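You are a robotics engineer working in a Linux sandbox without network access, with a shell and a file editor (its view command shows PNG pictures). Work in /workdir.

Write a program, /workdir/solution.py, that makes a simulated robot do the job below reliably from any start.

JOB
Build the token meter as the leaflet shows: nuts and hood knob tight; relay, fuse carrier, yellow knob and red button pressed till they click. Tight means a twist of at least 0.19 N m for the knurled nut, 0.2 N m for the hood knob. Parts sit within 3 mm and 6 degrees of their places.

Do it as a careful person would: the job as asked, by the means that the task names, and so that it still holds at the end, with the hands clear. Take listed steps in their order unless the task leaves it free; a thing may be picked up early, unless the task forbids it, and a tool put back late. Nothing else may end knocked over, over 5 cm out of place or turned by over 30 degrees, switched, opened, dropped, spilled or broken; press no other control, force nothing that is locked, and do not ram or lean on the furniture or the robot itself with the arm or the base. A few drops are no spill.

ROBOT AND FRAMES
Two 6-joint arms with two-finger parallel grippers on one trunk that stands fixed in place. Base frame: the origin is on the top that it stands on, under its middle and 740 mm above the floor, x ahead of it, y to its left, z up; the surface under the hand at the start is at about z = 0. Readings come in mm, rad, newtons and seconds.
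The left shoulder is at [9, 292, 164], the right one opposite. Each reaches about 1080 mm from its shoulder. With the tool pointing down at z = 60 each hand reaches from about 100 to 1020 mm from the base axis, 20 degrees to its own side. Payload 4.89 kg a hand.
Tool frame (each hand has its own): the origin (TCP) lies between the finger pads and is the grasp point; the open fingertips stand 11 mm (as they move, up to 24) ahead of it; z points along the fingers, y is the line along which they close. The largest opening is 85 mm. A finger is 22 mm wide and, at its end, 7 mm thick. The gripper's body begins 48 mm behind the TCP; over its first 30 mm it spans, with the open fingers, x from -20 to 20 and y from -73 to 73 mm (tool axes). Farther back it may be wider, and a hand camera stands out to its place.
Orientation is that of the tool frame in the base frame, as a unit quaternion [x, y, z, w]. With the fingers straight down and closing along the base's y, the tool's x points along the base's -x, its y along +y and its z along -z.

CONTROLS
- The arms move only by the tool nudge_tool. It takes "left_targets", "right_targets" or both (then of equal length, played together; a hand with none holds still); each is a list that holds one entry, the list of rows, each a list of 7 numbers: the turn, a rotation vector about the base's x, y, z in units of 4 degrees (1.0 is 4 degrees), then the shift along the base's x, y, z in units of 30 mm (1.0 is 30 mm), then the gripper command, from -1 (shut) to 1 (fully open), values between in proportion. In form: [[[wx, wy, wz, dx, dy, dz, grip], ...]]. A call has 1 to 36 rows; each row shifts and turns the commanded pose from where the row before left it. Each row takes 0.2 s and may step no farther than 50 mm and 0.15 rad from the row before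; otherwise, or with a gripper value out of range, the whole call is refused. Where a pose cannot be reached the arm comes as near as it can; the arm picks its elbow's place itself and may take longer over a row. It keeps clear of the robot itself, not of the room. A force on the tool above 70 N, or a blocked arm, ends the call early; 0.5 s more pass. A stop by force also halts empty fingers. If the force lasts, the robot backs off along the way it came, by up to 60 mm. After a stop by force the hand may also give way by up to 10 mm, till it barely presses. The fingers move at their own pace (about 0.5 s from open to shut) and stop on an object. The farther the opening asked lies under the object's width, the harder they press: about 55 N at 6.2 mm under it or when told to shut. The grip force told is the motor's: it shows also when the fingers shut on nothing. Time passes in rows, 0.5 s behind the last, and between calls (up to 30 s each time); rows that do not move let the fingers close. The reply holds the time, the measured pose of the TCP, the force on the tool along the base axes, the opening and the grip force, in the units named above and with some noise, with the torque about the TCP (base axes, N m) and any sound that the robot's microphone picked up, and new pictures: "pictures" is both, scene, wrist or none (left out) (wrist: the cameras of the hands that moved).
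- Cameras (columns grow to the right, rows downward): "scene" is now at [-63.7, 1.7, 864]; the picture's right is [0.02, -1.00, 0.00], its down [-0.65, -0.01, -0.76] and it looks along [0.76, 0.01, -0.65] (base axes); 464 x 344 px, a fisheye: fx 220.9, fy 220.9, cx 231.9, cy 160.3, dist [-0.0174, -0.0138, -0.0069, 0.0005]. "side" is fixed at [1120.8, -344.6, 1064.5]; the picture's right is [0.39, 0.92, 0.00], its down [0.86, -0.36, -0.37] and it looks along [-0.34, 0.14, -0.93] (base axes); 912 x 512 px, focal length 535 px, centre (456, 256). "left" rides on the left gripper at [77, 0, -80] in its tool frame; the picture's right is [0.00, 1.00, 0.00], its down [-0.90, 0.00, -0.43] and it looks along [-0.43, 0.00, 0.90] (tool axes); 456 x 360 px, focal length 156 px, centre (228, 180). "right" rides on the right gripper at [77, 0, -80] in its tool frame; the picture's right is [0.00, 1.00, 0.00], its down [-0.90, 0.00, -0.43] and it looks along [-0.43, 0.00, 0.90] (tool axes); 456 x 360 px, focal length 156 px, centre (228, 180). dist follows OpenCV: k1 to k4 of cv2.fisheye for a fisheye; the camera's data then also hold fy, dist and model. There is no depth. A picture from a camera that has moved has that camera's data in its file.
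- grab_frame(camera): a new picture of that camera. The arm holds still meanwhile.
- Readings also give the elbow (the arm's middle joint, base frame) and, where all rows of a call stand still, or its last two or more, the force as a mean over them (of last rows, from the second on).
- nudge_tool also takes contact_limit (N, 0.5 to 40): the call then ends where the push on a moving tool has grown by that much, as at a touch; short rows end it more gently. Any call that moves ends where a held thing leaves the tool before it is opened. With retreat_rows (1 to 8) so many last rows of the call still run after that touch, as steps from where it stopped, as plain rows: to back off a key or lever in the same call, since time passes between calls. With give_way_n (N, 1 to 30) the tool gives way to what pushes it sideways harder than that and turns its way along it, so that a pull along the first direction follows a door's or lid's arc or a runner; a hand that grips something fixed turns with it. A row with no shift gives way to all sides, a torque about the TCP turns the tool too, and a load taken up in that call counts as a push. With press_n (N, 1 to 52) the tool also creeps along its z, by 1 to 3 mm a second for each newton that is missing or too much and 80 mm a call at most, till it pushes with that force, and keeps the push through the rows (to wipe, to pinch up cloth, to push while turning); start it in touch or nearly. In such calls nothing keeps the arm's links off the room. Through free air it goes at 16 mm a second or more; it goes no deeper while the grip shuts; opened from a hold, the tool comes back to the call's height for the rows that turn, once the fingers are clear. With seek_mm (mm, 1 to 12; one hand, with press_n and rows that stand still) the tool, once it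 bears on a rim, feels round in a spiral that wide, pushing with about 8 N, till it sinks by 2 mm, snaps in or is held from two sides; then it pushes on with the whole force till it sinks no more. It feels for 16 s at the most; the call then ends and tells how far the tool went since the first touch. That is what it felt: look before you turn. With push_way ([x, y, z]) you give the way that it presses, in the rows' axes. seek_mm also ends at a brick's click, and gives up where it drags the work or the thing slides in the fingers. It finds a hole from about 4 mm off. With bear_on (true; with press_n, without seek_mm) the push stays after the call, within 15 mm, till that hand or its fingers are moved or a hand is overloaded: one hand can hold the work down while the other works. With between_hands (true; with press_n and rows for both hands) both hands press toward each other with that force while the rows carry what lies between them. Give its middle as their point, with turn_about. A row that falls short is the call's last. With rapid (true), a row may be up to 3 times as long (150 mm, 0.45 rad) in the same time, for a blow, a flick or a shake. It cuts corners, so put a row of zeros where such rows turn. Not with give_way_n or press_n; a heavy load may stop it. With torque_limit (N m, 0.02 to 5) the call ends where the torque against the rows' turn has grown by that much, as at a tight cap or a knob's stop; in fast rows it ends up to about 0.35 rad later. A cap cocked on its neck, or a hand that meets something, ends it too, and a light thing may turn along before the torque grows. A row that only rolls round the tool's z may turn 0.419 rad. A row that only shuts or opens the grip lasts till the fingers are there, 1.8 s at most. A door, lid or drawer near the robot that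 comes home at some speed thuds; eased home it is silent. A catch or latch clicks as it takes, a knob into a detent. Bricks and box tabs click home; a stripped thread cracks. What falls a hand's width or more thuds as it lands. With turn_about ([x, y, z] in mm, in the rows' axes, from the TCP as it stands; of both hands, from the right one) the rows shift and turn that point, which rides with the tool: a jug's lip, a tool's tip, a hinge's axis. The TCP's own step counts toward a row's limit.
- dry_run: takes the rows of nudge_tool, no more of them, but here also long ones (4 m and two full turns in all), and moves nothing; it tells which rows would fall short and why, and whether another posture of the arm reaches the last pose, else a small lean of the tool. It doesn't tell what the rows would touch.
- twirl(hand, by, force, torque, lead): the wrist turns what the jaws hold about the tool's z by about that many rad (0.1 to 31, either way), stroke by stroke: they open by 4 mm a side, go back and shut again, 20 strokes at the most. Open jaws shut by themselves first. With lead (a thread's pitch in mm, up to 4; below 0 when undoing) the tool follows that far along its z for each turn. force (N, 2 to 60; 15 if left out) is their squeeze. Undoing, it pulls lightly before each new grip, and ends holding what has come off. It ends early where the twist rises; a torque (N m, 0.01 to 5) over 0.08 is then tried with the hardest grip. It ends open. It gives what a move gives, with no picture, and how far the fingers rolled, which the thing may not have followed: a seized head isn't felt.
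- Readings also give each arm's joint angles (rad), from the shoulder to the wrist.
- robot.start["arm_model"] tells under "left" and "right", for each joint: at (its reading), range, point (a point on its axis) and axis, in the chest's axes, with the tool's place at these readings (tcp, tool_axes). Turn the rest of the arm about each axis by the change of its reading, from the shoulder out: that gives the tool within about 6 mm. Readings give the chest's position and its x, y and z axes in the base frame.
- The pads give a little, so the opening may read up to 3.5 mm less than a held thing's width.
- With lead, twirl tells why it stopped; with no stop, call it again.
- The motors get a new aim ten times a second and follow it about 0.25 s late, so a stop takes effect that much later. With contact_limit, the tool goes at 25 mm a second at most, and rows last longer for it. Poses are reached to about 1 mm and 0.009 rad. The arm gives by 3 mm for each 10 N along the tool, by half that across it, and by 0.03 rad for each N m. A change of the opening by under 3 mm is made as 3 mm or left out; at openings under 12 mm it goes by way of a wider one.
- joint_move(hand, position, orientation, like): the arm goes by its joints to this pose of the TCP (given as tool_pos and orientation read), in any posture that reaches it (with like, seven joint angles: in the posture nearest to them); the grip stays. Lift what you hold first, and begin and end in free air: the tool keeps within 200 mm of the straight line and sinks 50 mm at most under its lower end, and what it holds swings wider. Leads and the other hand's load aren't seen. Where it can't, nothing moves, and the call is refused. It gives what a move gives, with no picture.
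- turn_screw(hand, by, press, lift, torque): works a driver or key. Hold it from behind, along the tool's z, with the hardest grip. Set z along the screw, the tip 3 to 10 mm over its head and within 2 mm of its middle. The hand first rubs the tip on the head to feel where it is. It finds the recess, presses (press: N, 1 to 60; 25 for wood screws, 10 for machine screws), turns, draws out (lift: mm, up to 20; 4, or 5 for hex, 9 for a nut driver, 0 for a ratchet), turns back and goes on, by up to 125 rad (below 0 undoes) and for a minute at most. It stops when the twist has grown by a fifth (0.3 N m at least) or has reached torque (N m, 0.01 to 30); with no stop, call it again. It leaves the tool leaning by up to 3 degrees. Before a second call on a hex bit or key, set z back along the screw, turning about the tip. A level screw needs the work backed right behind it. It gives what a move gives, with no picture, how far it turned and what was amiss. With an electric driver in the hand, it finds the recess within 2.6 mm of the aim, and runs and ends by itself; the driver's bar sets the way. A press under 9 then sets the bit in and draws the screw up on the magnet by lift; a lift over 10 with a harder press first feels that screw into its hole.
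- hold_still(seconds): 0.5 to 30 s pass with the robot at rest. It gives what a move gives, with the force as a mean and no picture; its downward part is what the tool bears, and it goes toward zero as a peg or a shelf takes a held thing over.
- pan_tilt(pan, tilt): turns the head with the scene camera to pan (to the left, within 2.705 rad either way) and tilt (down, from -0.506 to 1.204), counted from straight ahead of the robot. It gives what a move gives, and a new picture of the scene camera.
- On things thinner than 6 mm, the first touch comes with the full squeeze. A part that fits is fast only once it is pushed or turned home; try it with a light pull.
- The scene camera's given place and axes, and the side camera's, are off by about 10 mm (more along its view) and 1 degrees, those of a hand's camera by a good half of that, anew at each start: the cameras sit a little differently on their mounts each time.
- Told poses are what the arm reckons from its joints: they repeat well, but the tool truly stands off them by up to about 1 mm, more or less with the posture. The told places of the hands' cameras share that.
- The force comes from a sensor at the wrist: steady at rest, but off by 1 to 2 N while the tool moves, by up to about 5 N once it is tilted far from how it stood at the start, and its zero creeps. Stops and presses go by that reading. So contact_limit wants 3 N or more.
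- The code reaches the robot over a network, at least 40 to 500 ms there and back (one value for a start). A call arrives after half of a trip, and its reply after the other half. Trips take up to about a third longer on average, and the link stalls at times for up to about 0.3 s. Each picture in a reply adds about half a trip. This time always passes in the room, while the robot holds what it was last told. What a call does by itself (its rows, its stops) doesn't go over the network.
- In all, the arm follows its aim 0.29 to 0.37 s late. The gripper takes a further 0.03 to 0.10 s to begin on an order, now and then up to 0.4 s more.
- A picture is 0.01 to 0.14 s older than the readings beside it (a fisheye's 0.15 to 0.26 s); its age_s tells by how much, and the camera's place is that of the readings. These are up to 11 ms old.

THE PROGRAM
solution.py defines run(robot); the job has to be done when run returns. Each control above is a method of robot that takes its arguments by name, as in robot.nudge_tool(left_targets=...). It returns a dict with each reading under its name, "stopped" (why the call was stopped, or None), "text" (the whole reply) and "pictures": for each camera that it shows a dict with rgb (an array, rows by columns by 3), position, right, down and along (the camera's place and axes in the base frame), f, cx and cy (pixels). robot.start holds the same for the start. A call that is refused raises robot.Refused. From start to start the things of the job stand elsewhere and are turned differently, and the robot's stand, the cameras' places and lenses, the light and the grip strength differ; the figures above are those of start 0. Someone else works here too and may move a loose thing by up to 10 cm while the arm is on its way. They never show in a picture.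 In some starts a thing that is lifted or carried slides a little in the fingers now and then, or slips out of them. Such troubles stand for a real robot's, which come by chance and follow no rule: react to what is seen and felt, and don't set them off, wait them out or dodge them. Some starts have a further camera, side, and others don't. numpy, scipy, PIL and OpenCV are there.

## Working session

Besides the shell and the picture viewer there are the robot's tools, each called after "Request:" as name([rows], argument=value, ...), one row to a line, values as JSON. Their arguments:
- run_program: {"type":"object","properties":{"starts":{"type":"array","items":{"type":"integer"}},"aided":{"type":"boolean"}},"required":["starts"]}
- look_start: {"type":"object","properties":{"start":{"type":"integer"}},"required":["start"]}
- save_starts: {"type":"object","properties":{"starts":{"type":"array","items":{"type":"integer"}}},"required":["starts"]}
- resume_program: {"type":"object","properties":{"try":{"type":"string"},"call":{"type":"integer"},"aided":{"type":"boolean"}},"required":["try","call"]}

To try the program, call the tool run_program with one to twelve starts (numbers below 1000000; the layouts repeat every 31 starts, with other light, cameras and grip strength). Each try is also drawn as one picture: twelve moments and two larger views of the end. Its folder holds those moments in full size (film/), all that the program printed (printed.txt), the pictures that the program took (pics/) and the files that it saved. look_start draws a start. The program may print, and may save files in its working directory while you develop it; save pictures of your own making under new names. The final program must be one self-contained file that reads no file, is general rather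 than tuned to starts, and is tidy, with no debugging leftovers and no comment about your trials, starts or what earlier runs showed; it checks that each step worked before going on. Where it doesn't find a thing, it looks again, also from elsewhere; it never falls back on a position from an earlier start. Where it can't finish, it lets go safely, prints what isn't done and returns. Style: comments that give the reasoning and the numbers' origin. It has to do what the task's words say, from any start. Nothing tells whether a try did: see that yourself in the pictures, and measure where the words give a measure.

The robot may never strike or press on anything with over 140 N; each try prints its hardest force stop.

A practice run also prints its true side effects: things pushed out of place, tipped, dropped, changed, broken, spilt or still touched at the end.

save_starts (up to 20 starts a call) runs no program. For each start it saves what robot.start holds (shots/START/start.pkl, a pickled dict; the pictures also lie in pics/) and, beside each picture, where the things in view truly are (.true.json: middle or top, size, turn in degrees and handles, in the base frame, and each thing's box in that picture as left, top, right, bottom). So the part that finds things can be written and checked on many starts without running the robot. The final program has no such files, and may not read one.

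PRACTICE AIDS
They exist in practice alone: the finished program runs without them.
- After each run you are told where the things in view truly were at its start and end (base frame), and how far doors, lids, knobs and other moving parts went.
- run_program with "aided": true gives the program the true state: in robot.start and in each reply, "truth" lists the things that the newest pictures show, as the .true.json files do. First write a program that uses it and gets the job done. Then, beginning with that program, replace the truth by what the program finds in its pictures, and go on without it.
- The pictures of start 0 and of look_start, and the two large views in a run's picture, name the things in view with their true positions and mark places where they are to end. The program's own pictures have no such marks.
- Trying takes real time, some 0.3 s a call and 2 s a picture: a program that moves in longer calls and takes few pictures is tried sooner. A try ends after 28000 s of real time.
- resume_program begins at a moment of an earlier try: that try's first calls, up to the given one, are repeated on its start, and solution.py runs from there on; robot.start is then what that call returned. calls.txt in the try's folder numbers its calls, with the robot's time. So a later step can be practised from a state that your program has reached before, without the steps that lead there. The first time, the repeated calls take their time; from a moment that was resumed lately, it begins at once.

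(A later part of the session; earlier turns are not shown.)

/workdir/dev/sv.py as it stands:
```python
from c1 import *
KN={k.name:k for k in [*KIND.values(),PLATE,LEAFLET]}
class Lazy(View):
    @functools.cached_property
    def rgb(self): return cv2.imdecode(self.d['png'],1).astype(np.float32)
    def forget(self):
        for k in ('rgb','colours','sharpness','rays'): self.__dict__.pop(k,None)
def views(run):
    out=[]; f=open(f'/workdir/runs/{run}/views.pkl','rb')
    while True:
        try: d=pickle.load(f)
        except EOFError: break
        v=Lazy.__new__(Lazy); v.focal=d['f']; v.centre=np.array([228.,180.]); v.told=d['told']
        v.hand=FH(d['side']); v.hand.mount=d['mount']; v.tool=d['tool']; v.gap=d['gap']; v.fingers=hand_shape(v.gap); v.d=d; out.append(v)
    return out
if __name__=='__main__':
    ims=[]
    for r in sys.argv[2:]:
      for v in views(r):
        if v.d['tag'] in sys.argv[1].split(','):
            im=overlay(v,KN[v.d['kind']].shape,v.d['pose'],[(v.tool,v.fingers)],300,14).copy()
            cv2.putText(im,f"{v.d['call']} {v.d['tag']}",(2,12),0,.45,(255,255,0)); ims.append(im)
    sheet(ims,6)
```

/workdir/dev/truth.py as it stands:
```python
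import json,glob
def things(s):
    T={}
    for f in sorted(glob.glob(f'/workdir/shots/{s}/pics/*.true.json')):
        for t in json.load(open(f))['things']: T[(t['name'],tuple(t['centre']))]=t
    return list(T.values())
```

```bash
cd /workdir && cat dev/hooks.py dev/ld.py dev/state.py dev/x_press.py dev/x_noop.py; head -c 1500 dev/rp6.py; echo; ls runs/027_start*/ | head -30; ls runs/027_start140 | sed 's/[0-9]\+/N/g' | sort | uniq -c; df -h /workdir | tail -1
```

```text
# ---- DEV HOOKS
import pickle, time as _time, traceback, base64, zlib
np.set_printoptions(precision=2, suppress=True, linewidth=200)
_LOG = []
CALLS = [0]
VIEWS = []; DETAIL = []
def note(*a):
    with open('log.txt', 'a') as f:
        print(f'[{CALLS[0]}]', *[round(float(x), 2) if isinstance(x, (float, np.floating)) else x for x in a], file=f)
def six(T): return np.r_[T[:3, 3], Rotation.from_matrix(T[:3, :3]).as_rotvec(degrees=True)]
def keep(tag, view, **more):
    ok, png = cv2.imencode('.png', view.rgb.astype(np.uint8))
    with open('views.pkl', 'ab') as f:
        pickle.dump(dict(tag=tag, call=CALLS[0], png=png, told=view.told, mount=view.hand.mount, tool=view.tool, gap=view.gap, side=view.hand.side, f=view.focal, **more), f)
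class Spy:
    def __init__(self, robot): self._r = robot; self.start = robot.start; self.Refused = robot.Refused; self.truth = robot.start.get('truth')
    def __getattr__(self, name):
        fn = getattr(self._r, name)
        def call(**kw):
            r = fn(**kw); CALLS[0] += 1
            if r.get('truth'): self.truth = r['truth']
            side = kw.get('hand') or ('left' if 'left_targets' in kw else 'right')
            opts = {k: v for k, v in kw.items() if 'targets' not in k}
            rows = kw.get(side + '_targets')
            with open('text.txt', 'a') as f: print(f'[{CALLS[0]}]', name, opts, r['text'], file=f)
            if side + '_tool_pos' in r:
                sounds = [l for l in r['text'].split('\n') if 'heard' in l or 'first touch' in l or 'rolled' in l]
                note('   ', name[:5], side[0], len(rows[0]) if rows else '', opts or '', 't', r['time_s'], r[side + '_tool_pos'], 'F', r[side + '_ft_force'], 'gap', r[side + '_finger_gap'], r[side + '_grip_force'], (r['stopped'] or '').split(': ',1)[-1].split(';')[0], sounds or '')
            return r
        return call
def dump(job,what='step',**more):
    b=job.bench
    st=dict(what=what,k=len(STEPS)-len(job.to_do),calls=CALLS[0],things=[(t.kind.name,t.pose,t.fitted,t.lost) for t in b.things],leaflet=b.leaflet.pose,hands={s:(h.mount,h.aim,h.opening) for s,h in job.hands.items()},truth=job.hands['right'].robot.truth,**more)
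    with open('state.pkl','ab') as f: pickle.dump(st,f)
KINDS_BY_NAME={k.name:k for k in [*(s.kind for s in STEPS),PLATE,LEAFLET]}
def restore(job):
    st=STATE; b=job.bench; b.things=[Thing(KINDS_BY_NAME[n],np.array(T),f,u) for n,T,f,u in st['things']]; b.plate=next(t for t in b.things if t.kind is PLATE); b.leaflet=Thing(LEAFLET,np.array(st['leaflet']))
    for s,(m,a,o) in st['hands'].items(): h=job.hands[s]; h.mount,h.opening,h.aim=np.array(m),o,np.array(a)
    CALLS[0]=st['calls']; job.to_do=job.to_do[st['k']:]
from cases import *
import lib
for run in sys.argv[1:]:
    out=[]
    for c,b,th,g,truth,insp in hunts(run):
        F=[]; b.traces.__func__.__globals__['note']=lambda *a:F.append(a[2])
        L=list(itertools.islice(b.traces(th,g,around(th.middle(),250)),6))
        d=[np.linalg.norm((p-truth)[:2]) for p in L]; ok=[i for i,x in enumerate(d) if x<10+max(th.kind.size)*.5]
        out.append(f"{c}{th.kind.name[-5:]}:"+(f"#{ok[0]} d{d[ok[0]]:.0f} z{L[ok[0]][2]-truth[2]:.0f} {F[ok[0]]:.2f}/{max([f for i,f in enumerate(F) if i not in ok],default=0):.2f}" if ok else f'NONE {np.round(F,2)}'))
    print(run,' | '.join(out),flush=True)
STATE={'what': 'hunt', 'k': 6, 'calls': 614, 'things': [['hood', [[0.5945662252272075, 0.8040466427963624, -5.193113246752454e-06, 809.8447719741837], [-0.8040466409163883, 0.594566223368591, -7.252781105564329e-05, 131.95063329022466], [-5.5228093258011875e-05, 4.729809210529566e-05, 0.9999999973563741, -0.07053785131007212], [0.0, 0.0, 0.0, 1.0]], False, False], ['back plate', [[0.0041058034711334195, -0.9999915363954888, 0.00026365743735693836, 786.1537234862325], [0.9999915212320715, 0.0041057198122133745, -0.00031706275694091236, -249.84436560551197], [0.00031597756988293945, 0.00026495699923473055, 0.9999999149779781, 0.003238134625058592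], [0.0, 0.0, 0.0, 1.0]], True, False], ['cash cup', [[-0.917922368615634, -0.3967600347658339, 2.770971113942127e-06, 887.8394006737276], [0.39676003471608096, -0.9179223685766358, -1.089738630364497e-05, -578.3436132557097], [6.867183736858096e-06, -8.903544052196426e-06, 0.9999999999367843, -0.12280329438502245], [0.0, 0.0, 0.0, 1.0]], False, False], ['token track', [[0.002632725886819013, -0.9999964996134525, 0.00026365743735693825, 748.9046278615448], [0.9999964843268153, 0.0026326422503267443, -0.0003170627569409123, -194.68936745409192], [0.0003163675313895056, 0.00026449124975150143, 0.9999999149779779, 8.03054741399235], [0.0, 0.0, 0.0, 1.0]], True, False], ['timer board', [[0.01707887664104338, -0.9998541105868561, 0.0002636574373569383, 746.4320473416756], [0.9998540965100667, 0.017078792792441025, -0.0003170627569409123, -318.82202533592283], [0.0003125135501005684, 0.00026903404452994513, 0.9999999149779781, 15.99184216238683], [0.0, 0.0, 0.0, 1.0]], True, False], ['track cover', [[-0.03666781950315469, -0.999327509256426, -1.6007239497701034e-05, 954.2188334792282], [0.9993275093756957, -0.03666781943039752, -4.815421361257173e-06, -110.63078552421226], [4.225232467484492e-06, -1.6173045780524048e-05, 0.9999999998602898, -0.15084752711181468], [0.0, 0.0, 0.0, 1.0]], False, False], ['transformer', [[-0.005001243711337109, 0.9999874589444073, 0.00026365743735693825, 827.2929522286321], [-0.9999874438559084, -0.005001160038872527, -0.0003170627569409123, -339.5887649015905], [-0.0003157401875995911, -0.00026523983495541504, 0.999999914977978, 7.963937541173929], [0.0, 0.0, 0.0, 1.0]], True, False], ['hood knob', [[0.9986072219500121, -0.05275998732450929, -2.6070577731234445e-06, 812.0507744614268], [0.052759987323435245, 0.9986072219533572, -4.790913372412411e-07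, -73.21056969626298], [2.628703573170838e-06, 3.4087573428133596e-07, 0.9999999999964867, -0.04189466311759293], [0.0, 0.0, 0.0, 1.0]], False, False], ['yellow knob', [[0.9723536341854553, 0.23351319038958765, 6.432636983765351e-07, 681.6751913101402], [-0.233513190390185, 0.9723536341848954, 1.1062793520486802e-06, -561.4822610575529], [-3.6714897389662724e-07, -1.2259053068589598e-06, 0.9999999999991811, -0.048626851615285654], [0.0, 0.0, 0.0, 1.0]], False, False], ['knurled nut', [[0.9914551502352409, 0.1304480167422006, -2.0624911348002082e-07, 977.6726327045627], [-0.1304480167422518, 0.9914551502352219, -2.5797109841378236e-07, -211.62501953254335], [1.7083492762633042e-07, 2.82671561942503e-07, 0.9999999999999454, -0.09657991738005452], [0.0, 0.0, 0.0, 1.0]], False, False], ['knurled nut', [[0.9781644273229531, 0.20783251218185972, -3.6929863966569684e-07, 985.4795641800586], [-0.20783251218194823, 0.9781644273229791, -2.197237037552655e-07, 48.83016221423049], [3.155690630423921e-07, 2.9167817488014534e-07, 0.9999999999999075, -0.06979850278148118], [0.0, 0.0, 0.0, 1.0]], False, False], ['fuse carrier', [[0.015145147898550187, 0.99988527090856, 0.00026365743735693836, 828.1028099772062], [-0.9998852541374889, 0.01514523125006666, -0.0003170627569409124, -257.9216396483107], [-0.00032101953347845084, -0.00025882522140989006, 0.999999914977978, 7.989617622222935], [0.0, 0.0, 0.0, 1.0]], True, False], ['red button', [[0.9832836848774744, 0.18208018851494634, -2.033982158826822e-06, 872.0682022704904], [-0.18208018851769964, 0.9832836848782601, -1.260702104474681e-06, -95.00086430799266], [1.7704325952639365e-06, 1.6099756657414767e-06, 0.9999999999971367, -0.06042256786006221], [0.0, 0.0, 0.0, 1.0]], False, False], ['gauge rail', [[0.2262106552663818, -0.9740743518587963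, -0.0028100702517562665, 777.7500719544472], [0.9740783519587989, 0.2262106552663818, 0.0003220080502013745, -190.59077954400834], [0.00032200805020113273, -0.002810070251756294, 0.9999959998999974, 1.2500220005500111], [0.0, 0.0, 0.0, 1.0]], False, True], ['magnet', [[0.0026331630231233812, -0.9999964984624932, 0.0002636574373569382, 740.0396585956519], [0.9999964831758924, 0.0026330793866244312, -0.0003170627569409123, -183.11148840081458], [0.00031636741577034314, 0.0002644913880476938, 0.9999999149779779, 13.036556068944384], [0.0, 0.0, 0.0, 1.0]], True, False], ['relay', [[-0.018140794871659587, 0.9998354074777394, 0.00026365743735693825, 827.2088146356426], [-0.9998353934900123, -0.01814071100815383, -0.0003170627569409123, -294.3961778786736], [-0.0003122276374057909, -0.0002693658080614517, 0.999999914977978, 7.978288612131022], [0.0, 0.0, 0.0, 1.0]], True, False]], 'leaflet': [[0.9984285134699309, 0.05603999514500069, 0.00014978108103039724, 499.25282825599635], [-0.05603998025257722, 0.9984285203463467, -0.00010184446806931904, -218.13042896810495], [-0.00015525306660520556, 9.329069203643293e-05, 0.9999999835966659, 0.15691164101110897], [0.0, 0.0, 0.0, 1.0]], 'hands': {'right': [[[0.9999829853093467, 0.0019353302027536505, 0.005503052681379019, 2.3777406678745536], [-0.001883051835641467, 0.9999532030363023, -0.009489249349929726, 4.339302332508126], [-0.00552115998609084, 0.0094787253598342, 0.999939833468975, -4.15211780105759], [0.0, 0.0, 0.0, 1.0]], [[-4.996003610813204e-16, 1.0000000000000002, 8.32667268468868e-17, 777.7346165680625], [0.9063077870366502, 4.996003610813204e-16, -0.4226182617406994, -224.82367097887493], [-0.4226182617406994, -1.3877787807814457e-16, -0.90630778703665, 77.78698319110185], [0.0, 0.0, 0.0, 1.0]], 85.0], 'left': [[[0.9999661359369854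, -0.007907044661534237, -0.002281583655004668, 6.7418620247879995], [0.007901516875758557, 0.9999658500880806, -0.002421711932507942, -0.20423477303618517], [0.0023006543235315237, 0.0024036019517489826, 0.9999944648283514, -5.619115149875806], [0.0, 0.0, 0.0, 1.0]], [[-1.0, 0.0, 1.2246467991473532e-16, 500.0], [0.0, 1.0, 0.0, 450.0], [-1.2246467991473532e-16, 0.0, -1.0, 380.0], [0.0, 0.0, 0.0, 1.0]], 85.0]}, 'thing': 13, 'point': [777.7346165680625, -190.58900849973224, 6.75]}
def run(robot):
    hand=Hand(robot,'right'); hand.opening=0.0
    def show(): print(hand.tool[:3,3],hand.force,hand.gap,[l for l in hand.reply['text'].split('\n') if 'heard' in l],hand.reply['stopped'])
    show()
    for k in range(8):
        if hand.force[2]>40: break
        hand.rise(-3,1); show()
    hand.ease_off(); show()
    hand.grip(hand.gap+7); hand.rise(50,5); show()
def run(robot):
    hand=Hand(robot,'right'); print(to_chart('right',hand.tool),hand.force,hand.gap,[l for l in hand.reply['text'].split('\n') if 'heard' in l],hand.reply.get('stopped'))
# leaning board / cover
from mv2 import *
rng=np.random.default_rng(1)
def leaning(kind,axis,tilt):
    T=turn(axis,tilt); C=np.array([c for b in kind.bulk for c in itertools.product(*zip(b[:3],b[3:]))]); return shift(z=-apply(T,C)[:,2].min())@T
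for kind,k,axis,tilt in [(BOARD,1,'x',115),(BOARD,1,'y',127),(COVER,7,'x',137),(COVER,7,'y',159),(COVER,7,'x',180),(BOARD,1,'x',180)]:
    for n in range(4):
        while True:
            b,th=world(int(rng.integers(31)),k); th.pose=flat(rng.uniform(620,900),rng.uniform(-550,100),rng.uniform(0,360))@leaning(kind,axis,tilt)
            if b.room(th).distance_to_solids(Solids([(np.eye(4),kind.bulk)]),th.pose[None])[0]>5: break
        at=th.pose[:2,3].round(); txt=plan_all(b,th,STEPS[k],1); print(kind.name,axis,tilt,at,txt,round(math.degrees(math.acos(th.pose[2,2]))),flush=True)

runs/027_start133/:
calls.txt
film
film.png
log.txt
pics
printed.txt
solution.py
state.pkl
text.txt
views.pkl

runs/027_start135/:
calls.txt
film
film.png
log.txt
pics
printed.txt
solution.py
state.pkl
text.txt
views.pkl

runs/027_start137/:
calls.txt
film
film.png
log.txt
pics
/dev/vda        252G   11G   71G  13% /ls: cannot access 'runs/027_start140': No such file or directory
```

```bash
cd /workdir && cat src/m5_grasps.py
```

```text
# ---------------------------------------------------------------- choosing grasps

SIDES = ('right', 'left')
LEANS = sorted(range(-55, 56, 5), key=abs)
ASIDES = sorted(np.linspace(-0.4, 0.4, 9), key=abs)   # off the middle, as shares of the length


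@dataclasses.dataclass(eq=False)
class Grasp:
    """A hand's tool pose in the frame of the part that it holds."""
    side: str
    tool: np.ndarray
    width: float
    play: float = 10.0   # how much wider the fingers open to pass the part
    slack: float = 4.0   # how much higher they may stop and still hold it

    @property
    def gap(self):
        return min(self.width + self.play, 85.0)


def tool_for(grip, yaw, lean):
    """The tool pose for a grip, leaning about the closing line so that the pads stay flat."""
    a = math.radians(abs(lean))
    # The pad's end has cut corners; this is how far they hang below a point 8 mm up the pad.
    hang = max(8 * math.cos(a) + 8 * math.sin(a), 5 * math.cos(a) + 11 * math.sin(a))
    return (flat(grip.x, grip.y, yaw + (90 if grip.axis == 'x' else 0), grip.tips + hang)
            @ shift(grip.aside) @ turn('y', lean) @ DOWN @ shift(z=8 - fingertip(grip.width)))


def upright(T):
    return T[2, 2] > 0.7


def extent(kind, T):
    """The lowest and highest corner of the box round a part in the pose T."""
    x, y, z = kind.size
    corners = apply(T, list(itertools.product((-x / 2, x / 2), (-y / 2, y / 2), (0, z))))
    return corners.min(0), corners.max(0)


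def resting(kind, T):
    """The part turned as in T, with its middle over the origin and its underside at z = 0."""
    low, high = extent(kind, T)
    return shift(*(-(low + high)[:2] / 2), -low[2]) @ T


def rests(kind):
    """The ways in which a part can rest: upright, upside down, or with its top toward x."""
    lying = [turn('y', 90) @ turn('z', spin) for spin in (0, 90, 180, 270)]
    return [resting(kind, T.round()) for T in (np.eye(4), turn('x', 180), *lying)]


def stance(kind, T):
    """Splits a pose into the rest that is nearest to it and the frame in which it rests so."""
    rest = max(rests(kind), key=lambda rest: rest[2, :3] @ T[2, :3])
    return T @ inv(rest), rest


def lies_flat(kind, T):
    """Whether a part in that pose rests on the mat, as nearly as pictures can tell."""
    frame = stance(kind, T)[0]
    return abs(frame[2, 3]) < 2.5 and frame[2, 2] > math.cos(math.radians(7))


def unrolled(kind, T):
    """Any roll about its axis will do for a round part. With this one, its y axis lies level."""
    if kind.turns != ROUND or abs(T[2, 2]) > 0.99:
        return T
    return T @ turn('z', math.degrees(math.atan2(-T[2, 1], -T[2, 0])))


def turned_over(kind, T):
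    return T @ shift(z=kind.size[2]) @ turn('x', 180)


def grasps_on(kind, rest, leans, sides=SIDES, grips=None):
    """Grasps from above on a part that rests so, the most upright first."""
    yaws = (0, 180)
    if upright(rest):
        grips = grips or kind.grips
    else:
        x, y, z = 2 * extent(kind, rest)[1] * (1, 1, 0.5)
        grips = grips or [Grip(axis, width, max(2, z - 16)) for axis, width in (('y', y), ('x', x))]
    if kind.turns == ROUND and abs(rest[2, 2]) > 0.7:
        yaws = ROUND
    return [Grasp(side, inv(rest) @ tool_for(grip, yaw, lean), grip.width)
            for lean in leans for side in sides for grip in grips for yaw in yaws
            if grip.width < 81]


def tight_grasps(kind, T, depth, play):
    """Every grasp of that depth on a part that may be slanted or hemmed in, the steepest first."""
    grasps, is_round = [], kind.turns == ROUND
    leans = [lean for lean in LEANS if lean % 15 == 0]
    for rest, solid in itertools.product(rests(kind), kind.bulk[:1] if is_round else kind.bulk):
        low, high = np.sort(apply(rest, np.reshape(solid, (2, 3))), axis=0)
        middle, size = (low + high) / 2, high - low
        if rest[2, :3] @ T[2, :3] > 0.5 and np.median(size) > 11.5:
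            # A round part on its side has to be held below its axis.
            top = middle[2] + 2 if is_round and not rest[2, 2] else high[2]
            tips = max(top - depth, 2)
            # A pad meets a round part along a line, which must stay on the pad.
            asides = np.outer((0, -5, 5), (1, 1)) if is_round else np.outer(ASIDES, size[1::-1])
            grips = [Grip('xy'[k], size[k], tips, *middle[:2], aside[k])
                     for aside in asides for k in (0, 1)]
            grasps += [dataclasses.replace(grasp, play=play, slack=max(top - tips - 4, 1))
                       for grasp in grasps_on(kind, rest, leans, grips=grips)]
    downward = {grasp: np.abs(T[2, :3] @ grasp.tool[:3, :3]) for grasp in grasps}
    return sorted((grasp for grasp, (_, y, z) in downward.items() if y < 0.75 and z > 0.6),
                  key=lambda grasp: -downward[grasp][2].round(2))


def landings(kind, grasp):
    """The poses in which a grasp can let the part go, with 55 degrees of lean at most.

    The flat parts do not stand on edge, but fall upright from a slant of up to 60 degrees.
    """
    level = [rest for rest in rests(kind) if abs(rest[2, :3] @ grasp.tool[:3, 1]) < 0.01]
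    slants = [resting(kind, turn(axis, tilt)) for axis in 'xy'
              for tilt in (20, -20, 35, -35, 50, -50) if kind in (BOARD, COVER)]
    return [rest for rest in level + slants if (rest @ grasp.tool)[2, 2] < -0.57]


def fallen(landing):
    """The rest in which a part ends that was let go so."""
    return np.eye(4) if landing[2, 2] > 0.5 else landing


def way_up(tools):
    """The direction that leads most steeply up along the faces of the pads."""
    across = tools[..., :3, 1]
    return unit((0, 0, 1) - across[..., 2:] * across)


def grasp_clearance(kind, grasp, poses, room):
    """For each pose of the part, the least room while the hand comes down to it and closes."""
    hand = Solids([(np.eye(4), finger_boxes(grasp.gap) + HAND_BOXES)])
    passes = (kind.turns == ROUND or
              Solids([(np.eye(4), kind.bulk)]).distance_to_solids(hand, grasp.tool[None])[0] > 0.5)
    tools = np.reshape(poses, (-1, 4, 4)) @ grasp.tool
    least = np.where(passes & (hand.lowest(tools) > 1), np.inf, -1)
    for height, gap in ((0, grasp.gap), (20, grasp.gap), (40, grasp.gap), (0, grasp.width)):
        left = least > 0
        if left.any():
            there = tools[left]
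            there[:, :3, 3] += height * way_up(there)
            least[left] = np.minimum(least[left], clearance(grasp.side, there, gap, room, (), True))
    return least


def workable(kind, grasp, poses, room, need=CLEAR):
    return grasp_clearance(kind, grasp, poses, room) > need


def fitting_choices(kind, place, room):
    """Grasps that can put a part in its place, each with the pose in which the part then ends."""
    # Only the hood has play enough to go on from a leaning hand, or from the far arm.
    grasps = (grasps_on(kind, np.eye(4), (0, -10, 10, -20, 20, -30, 30)) if kind is HOOD
              else grasps_on(kind, np.eye(4), (0,), ['right'], kind.grips[:1]))
    for grasp in grasps:
        if kind.turns == ROUND:
            ends = [place @ tool_for(kind.grips[0], 0, 0) @ inv(grasp.tool)]
        else:
            ends = [place @ turn('z', yaw) for yaw in kind.turns]
        for end in ends:
            tools = [shift(z=z) @ end @ grasp.tool for z in (0, 90)]
            if (clearance(grasp.side, tools, grasp.width, room) > 2 * CLEAR).all():
                yield grasp, end
                break


def righting_choices(kind, rest, sides):
    """Grasps that lean by about 45 degrees, each with the rest a quarter turn nearer upright."""
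    for yaw in (0,) if rest[0, 2] > 0.7 else (0, 90, 180, 270):
        before = turn('z', yaw) @ rest
        x, y, z = 2 * extent(kind, before)[1] * (1, 1, 0.5)
        after = stance(kind, turn('y', -90) @ before)[1]
        # Toward the end that comes up, since the leaning pads hang 11.3 mm below where they hold.
        grip = Grip('y', y, max(1.7, z / 2 - 10), max(x / 8, 13 - x / 2))
        for lean, side, sign in itertools.product((45, 52, 38), sides, (1, -1)):
            if y < 81:
                tool = tool_for(grip, 90 - 90 * sign, sign * lean)
                yield Grasp(side, inv(before) @ tool, y), after


def free_spots(kind, rest, room, near):
    """Poses in which the part would rest on open mat, the nearest first."""
    places = sorted(itertools.product(range(580, 960, 30), range(-640, 260, 30)),
                    key=lambda at: math.dist(at, near))
    spots = np.array([flat(x, y, yaw) for x, y in places for yaw in range(0, 360, 30)]) @ rest
    return spots[room.distance_to_solids(Solids([(np.eye(4), kind.bulk)]), spots) > 22]


class Transfers:
    """Plans how a part gets to its place.

    A part that lies on its side, or where no fitting grasp reaches it, is first set down on a
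    spot from which the rest can be done. The tool poses to avoid are those of failed grasps.
    """

    def __init__(self, thing, fits, room, avoid=()):
        self.kind, self.start, self.fits, self.room = thing.kind, thing.pose, fits, room
        self.avoid = avoid
        self.near = (thing.pose[:2, 3] + 2 * fits[0][1][:2, 3]) / 3
        self.spots, self.destinations = {}, {}

    def moves(self, rest, leans, sides):
        """Grasps on the part as it rests, each with the rest in which it can set the part down."""
        plain = [(grasp, rest) for grasp in grasps_on(self.kind, rest, leans, sides)]
        return plain if upright(rest) else [*righting_choices(self.kind, rest, sides), *plain]

    def onward(self, rest, stops):
        """Grasps from which the part reaches its place with that many more stops on the mat."""
        if stops:
            return (grasp for grasp, after in self.moves(rest, (0, -20, 20), ['right'])
                    if self.destination(grasp, after, stops - 1) is not None)
        return (grasp for grasp, _ in self.fits if upright(rest))

    def destination(self, grasp, rest, stops):
        """The nearest spot that this grasp can serve and an onward grasp can take from."""
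        key = (grasp.side, grasp.tool.tobytes(), rest.tobytes(), stops)
        if key not in self.destinations:
            self.destinations[key] = next(self.handovers(grasp, rest, stops), None)
        return self.destinations[key]

    def handovers(self, grasp, landing, stops):
        kind, rest = self.kind, fallen(landing)
        if next(self.onward(rest, stops), None) is None:
            return
        if rest.tobytes() not in self.spots:
            self.spots[rest.tobytes()] = free_spots(kind, rest, self.room, self.near)
        spots, slant = self.spots[rest.tobytes()], inv(rest) @ landing
        for chunk in np.array_split(spots, len(spots) // 200 + 1):
            # With room to spare, since the part will not end exactly on the spot.
            chunk = chunk[workable(kind, grasp, chunk @ slant, self.room, 2 * CLEAR)]
            for second in self.onward(rest, stops) if len(chunk) else ():
                yield from chunk[workable(kind, second, chunk, self.room, 3 * CLEAR)] @ slant

    def room_for(self, grasp):
        """The room for a grasp on the part as it lies; none if much the same has failed."""
        tool = self.start @ grasp.tool
        if any(apart(tool, other)[0] < 5 and np.abs(np.diag(inv(tool) @ other)).min() > 0.93
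               for other in self.avoid):
            return -1
        return grasp_clearance(self.kind, grasp, self.start, self.room)[0]

    def first_stops(self, moves, *needs):
        """The moves that have the needed room, each with its spot; those with few stops first."""
        room_for = functools.cache(self.room_for)
        for stops, need, (grasp, after) in itertools.product(range(3), needs, moves):
            if (stops or upright(fallen(after))) and room_for(grasp) > need:
                spot = self.destination(grasp, after, stops)
                if spot is not None:
                    yield grasp, spot, False

    def options(self):
        """Next transfers, the best first: a grasp, where it leads, and if that is the place."""
        kind, rest = self.kind, stance(self.kind, self.start)[1]
        if lies_flat(kind, self.start):
            for grasp, end in self.fits if upright(rest) else ():
                if self.room_for(grasp) > CLEAR:
                    yield grasp, end, True
            yield from self.first_stops(self.moves(rest, LEANS, SIDES), 3 * CLEAR, CLEAR)
            yield from self.first_stops(self.moves(rest, LEANS, SIDES), 0.5)
        # The less room there is, the less the fingers open and the shallower they hold.
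        for depth, play, need in ((16, 10, 2), (16, 6, 1), (12, 6, 1), (9, 6, 1),
                                  (12, 5, 0.2), (9, 5, 0.2), (6, 5, 0.2), (4, 5, 0.1)):
            moves = [(grasp, after) for grasp in tight_grasps(kind, self.start, depth, play)
                     for after in landings(kind, grasp)]
            yield from self.first_stops(sorted(moves, key=lambda move: -move[1][2, 2]), need)
```

```bash
cd /workdir && cat dev/lib.py dev/cases.py dev/c1.py | head -150; ls runs/02[3-7]_*/views.pkl | wc -l; ls runs/031_start152/pics | tail -130 | head -70 | tr '\n' ' '; cat runs/031_start152/pics/$(ls runs/031_start152/pics | grep json | tail -1)
```

```text
import glob,pickle,time,sys
sys.path.insert(0,'/workdir/dev')
for f in sorted(glob.glob('/workdir/src/m*.py')): exec(compile(open(f).read(),f,'exec'))
from truth import things
np.set_printoptions(precision=2,suppress=True,linewidth=170)
KIND={'cash cup':CUP,'fuse carrier':FUSE,'gauge rail':RAIL,'hood knob':HOOD_KNOB,'knurled nut':NUT,'meter hood':HOOD,'minutes knob':MINUTES_KNOB,'relay':RELAY,'return button':BUTTON,'round magnet':MAGNET,'timer board':BOARD,'token track':TRACK,'track cover':COVER,'transformer':TRANSFORMER}
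PL=pickle.load(open('/workdir/dev/plates.pkl','rb'))
def true_world(s):
    s%=31; out=[];leaf=None
    for t in things(s):
        x,y,z=t['centre']
        if 'leaflet' in t['name']: leaf=flat(x,y,t['yaw']-90); continue
        k=KIND[t['name']]; T=flat(x,y,t['yaw'])
        if t['tilt']: T=T@resting(k,turn('y',-90))
        out.append(Thing(k,T))
    plate=flat(785,min((-150,-200,-250),key=lambda y:abs(y-PL[s][1])),90)
    return out,plate,leaf
def six(T): return np.r_[T[:3,3],Rotation.from_matrix(T[:3,:3]).as_rotvec(degrees=True)]
VERBOSE=[False]; DETAIL=[]
def note(*a):
    if VERBOSE[0]: print(*[round(float(x),2) if isinstance(x,(float,np.floating)) else x for x in a])
def keep(*a,**k): pass
def dump(*a,**k): pass
from sv import *
def all_states(run):
    f=open(f'/workdir/runs/{run}/state.pkl','rb'); S=[]
    while True:
        try: S.append(pickle.load(f))
        except EOFError: return S
def bench_of(st):
    b=Bench(); b.things=[Thing(KN[n],T,fi,u) for n,T,fi,u in st['things']]; b.plate=next(t for t in b.things if t.kind is PLATE); b.leaflet=Thing(LEAFLET,st['leaflet']); return b
TRUE={('021_start111',774):(738,-82,26),('021_start112',389):(741,-181,25),('021_start115',987):(795,-199,78),('021_start114',884):(704,-96,16),('021_start111',1468):(775,-149,83)}
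def hunts(run):
    """(call, bench, thing, around views, true middle, inspect views)"""
    S=all_states(run); V=views(run); L=open(f'/workdir/runs/{run}/log.txt').read().splitlines(); out=[]
    ev=[]
    for l in L:
        m=re.match(r'\[(\d+)\] identify (\D+) (-?[\d.]+) \[([^\]]*)\]',l)
        if m: ev.append((int(m[1]),m[2],float(m[3]),np.array(m[4].split(),float)))
    groups={}
    for v in V:
        if v.d['tag']=='around': groups.setdefault(v.d['call'],[]).append(v)
    last=None
    for c,g in groups.items():
        if len(g)>3: continue
        kind=KN[g[0].d['kind']]
        nxt=[e for e in ev if e[0]>c and e[1]==kind.name][:12]; good=[e for e in nxt if e[2]>1.08]
        key=[k for k in TRUE if k[0]==run and 0<c-k[1]<14]
        if key: truth=np.array(TRUE[key[0]],float)
        elif good and good[0][0]-c<45: truth=good[0][3][:3]+(0,0,8)
        else: continue
        st=[s for s in S if s['calls']>=c and s['what']=='hunt'][:1]
        st=st[0] if st and st[0]['calls']-c<60 else [s for s in S if s['calls']<=c][-1]
        b=bench_of(st); th=b.things[st['thing']] if 'thing' in st else next(t for t in b.loose() if t.kind is kind)
        if th.kind is not kind: th=next(t for t in b.loose() if t.kind is kind)
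        th.pose=g[0].d['pose']; th.lost=True
        insp=[v for v in V if v.d['tag']=='inspect' and good and not key and v.d['call']==good[0][0]]
        yield c,b,th,g,truth,insp
        for v in V: v.forget()
from lib import *
from crops import sheet,gam
class FH:
    def __init__(s,side): s.side=side; s.mount=np.eye(4)
def mkview(h,d):
    h.reply={'pictures':{h.side:d}}; h.tool=d['tool']; h.gap=d['gap']; return View(h)
def load(s):
    L=pickle.load(open(f'/workdir/runs/011_start{s}/log.pkl','rb')); H={k:FH(k) for k in SIDES}
    return H,{k:mkview(H[d['side']],d) for k,d in L.items()}
def six(T): return np.r_[T[:3,3],Rotation.from_matrix(T[:3,:3]).as_rotvec(degrees=True)]
def overlay(view,shape,T,screens=(),size=450,pad=10,g=0.7):
    P,uv,n=view.edge_points(shape,T,screens)
    if len(uv)==0: return np.zeros((size,size,3),np.uint8)
    off,st=edge_offsets(view.rgb,uv,n,1.5)
    lo=np.maximum(uv.min(0)-pad,0).astype(int);hi=np.minimum(uv.max(0)+pad,(456,360)).astype(int); s=size/max(hi-lo)
    im=gam(cv2.resize(view.rgb[lo[1]:hi[1],lo[0]:hi[0]].astype(np.uint8),None,fx=s,fy=s,interpolation=cv2.INTER_CUBIC),g).copy()
    for p,o,g in zip(uv,off,st):
        q=((p-lo)*s*16-8).astype(int)
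        cv2.circle(im,tuple(q.tolist()),14,(255,0,255) if g<.25 else (0,255,0) if abs(o)<0.6 else (255,0,0),-1,cv2.LINE_AA,4)
    return im[:size,:size]
if __name__=='__main__':
  for s in range(12):
    H,V=load(s); h=H['right']; W,plate,leaf=true_world(s)
    def seen(view,x,T): c=view.camera; return c@inv(nudged(c,x))@T
    fv=[V['startright'],V['leaf']]
    t0=time.time()
    # coarse
    best=[]
    for c in itertools.product((-6,0,6),(-6,0,6),(-12,0,12)):
        h.mount=shift(*c)
        x,q=align(lambda x:[(v,pad_edges(v.gap),seen(v,x,v.tool),()) for v in fv],[8,8,12,.1,.1,.1],(6,4,2))
        best.append((q,nudged(h.mount,x)))
    best.sort(key=lambda b:-b[0]); h.mount=best[0][1]
    x,q=align(lambda x:[(v,pad_edges(v.gap),seen(v,x,v.tool),()) for v in fv],[8,8,12,.6,.6,.6],(2,1.5,1.5)); h.mount=nudged(h.mount,x)
    print(s,'fing',six(h.mount),round(q,2),sum(b[0]>best[0][0]-.03 for b in best),round(time.time()-t0,1))
    pv=[V[f'P{k}'] for k in range(7)]
    # plate pose
    best=[]
    for dx,dy in itertools.product((-6,0,6),(-6,0,6)):
        p=shift(dx,dy)@plate
        x,q=align(lambda x:[(v,PLATE.shape,p@flat(*x),[(v.tool,v.fingers)]) for v in pv[:1]],[8,8,3],(6,4,2)); best.append((q,p@flat(*x)))
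    plate=max(best,key=lambda b:b[0])[1]
    x,q=align(lambda x:[(v,PLATE.shape,seen(v,x[:6],plate@flat(*x[6:9])),[(v.tool,v.fingers)]) for v in pv],[8,8,12,.6,.6,.6,5,5,2],(4,3,2,1.5,1.5)); h.mount=nudged(h.mount,x[:6]); plate=plate@flat(*x[6:9])
    print(s,'plat',six(h.mount),round(q,2),six(plate),round(time.time()-t0,1))
    print('   per view',*[align(lambda x:[(v,PLATE.shape,plate@flat(*x),[(v.tool,v.fingers)])],[2,2,1,2],(1.5,1.5))[0] for v in pv])
27
750_right.json 750_right.png 755_right.json 755_right.png 758_right.json 758_right.png 766_right.json 766_right.png 767_right.json 767_right.png 770_left.json 770_left.png 773_left.json 773_left.png 779_left.json 779_left.png 787_right.json 787_right.png 790_left.json 790_left.png 792_left.json 792_left.png 794_left.json 794_left.png 798_left.json 798_left.png 806_right.json 806_right.png 807_right.json 807_right.png 809_left.json 809_left.png 811_right.json 811_right.png 812_right.json 812_right.png 813_right.json 813_right.png 815_right.json 815_right.png 817_left.json 817_left.png 819_left.json 819_left.png 825_left.json 825_left.png 833_left.json 833_left.png 835_right.json 835_right.png 836_right.json 836_right.png 837_right.json 837_right.png 839_right.json 839_right.png 841_right.json 841_right.png 843_right.json 843_right.png 849_right.json 849_right.png 852_right.json 852_right.png 858_right.json 858_right.png 861_right.json 861_right.png 863_right.json 863_right.png {"position": [784.0, -253.8, 203.3], "right": [-1.0, 0.0004, 0.0009], "down": [0.0009, 0.9039, 0.4277], "along": [-0.0007, 0.4277, -0.9039], "f": 156.4, "cx": 228.0, "cy": 180.0, "age_s": 0.013}
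```

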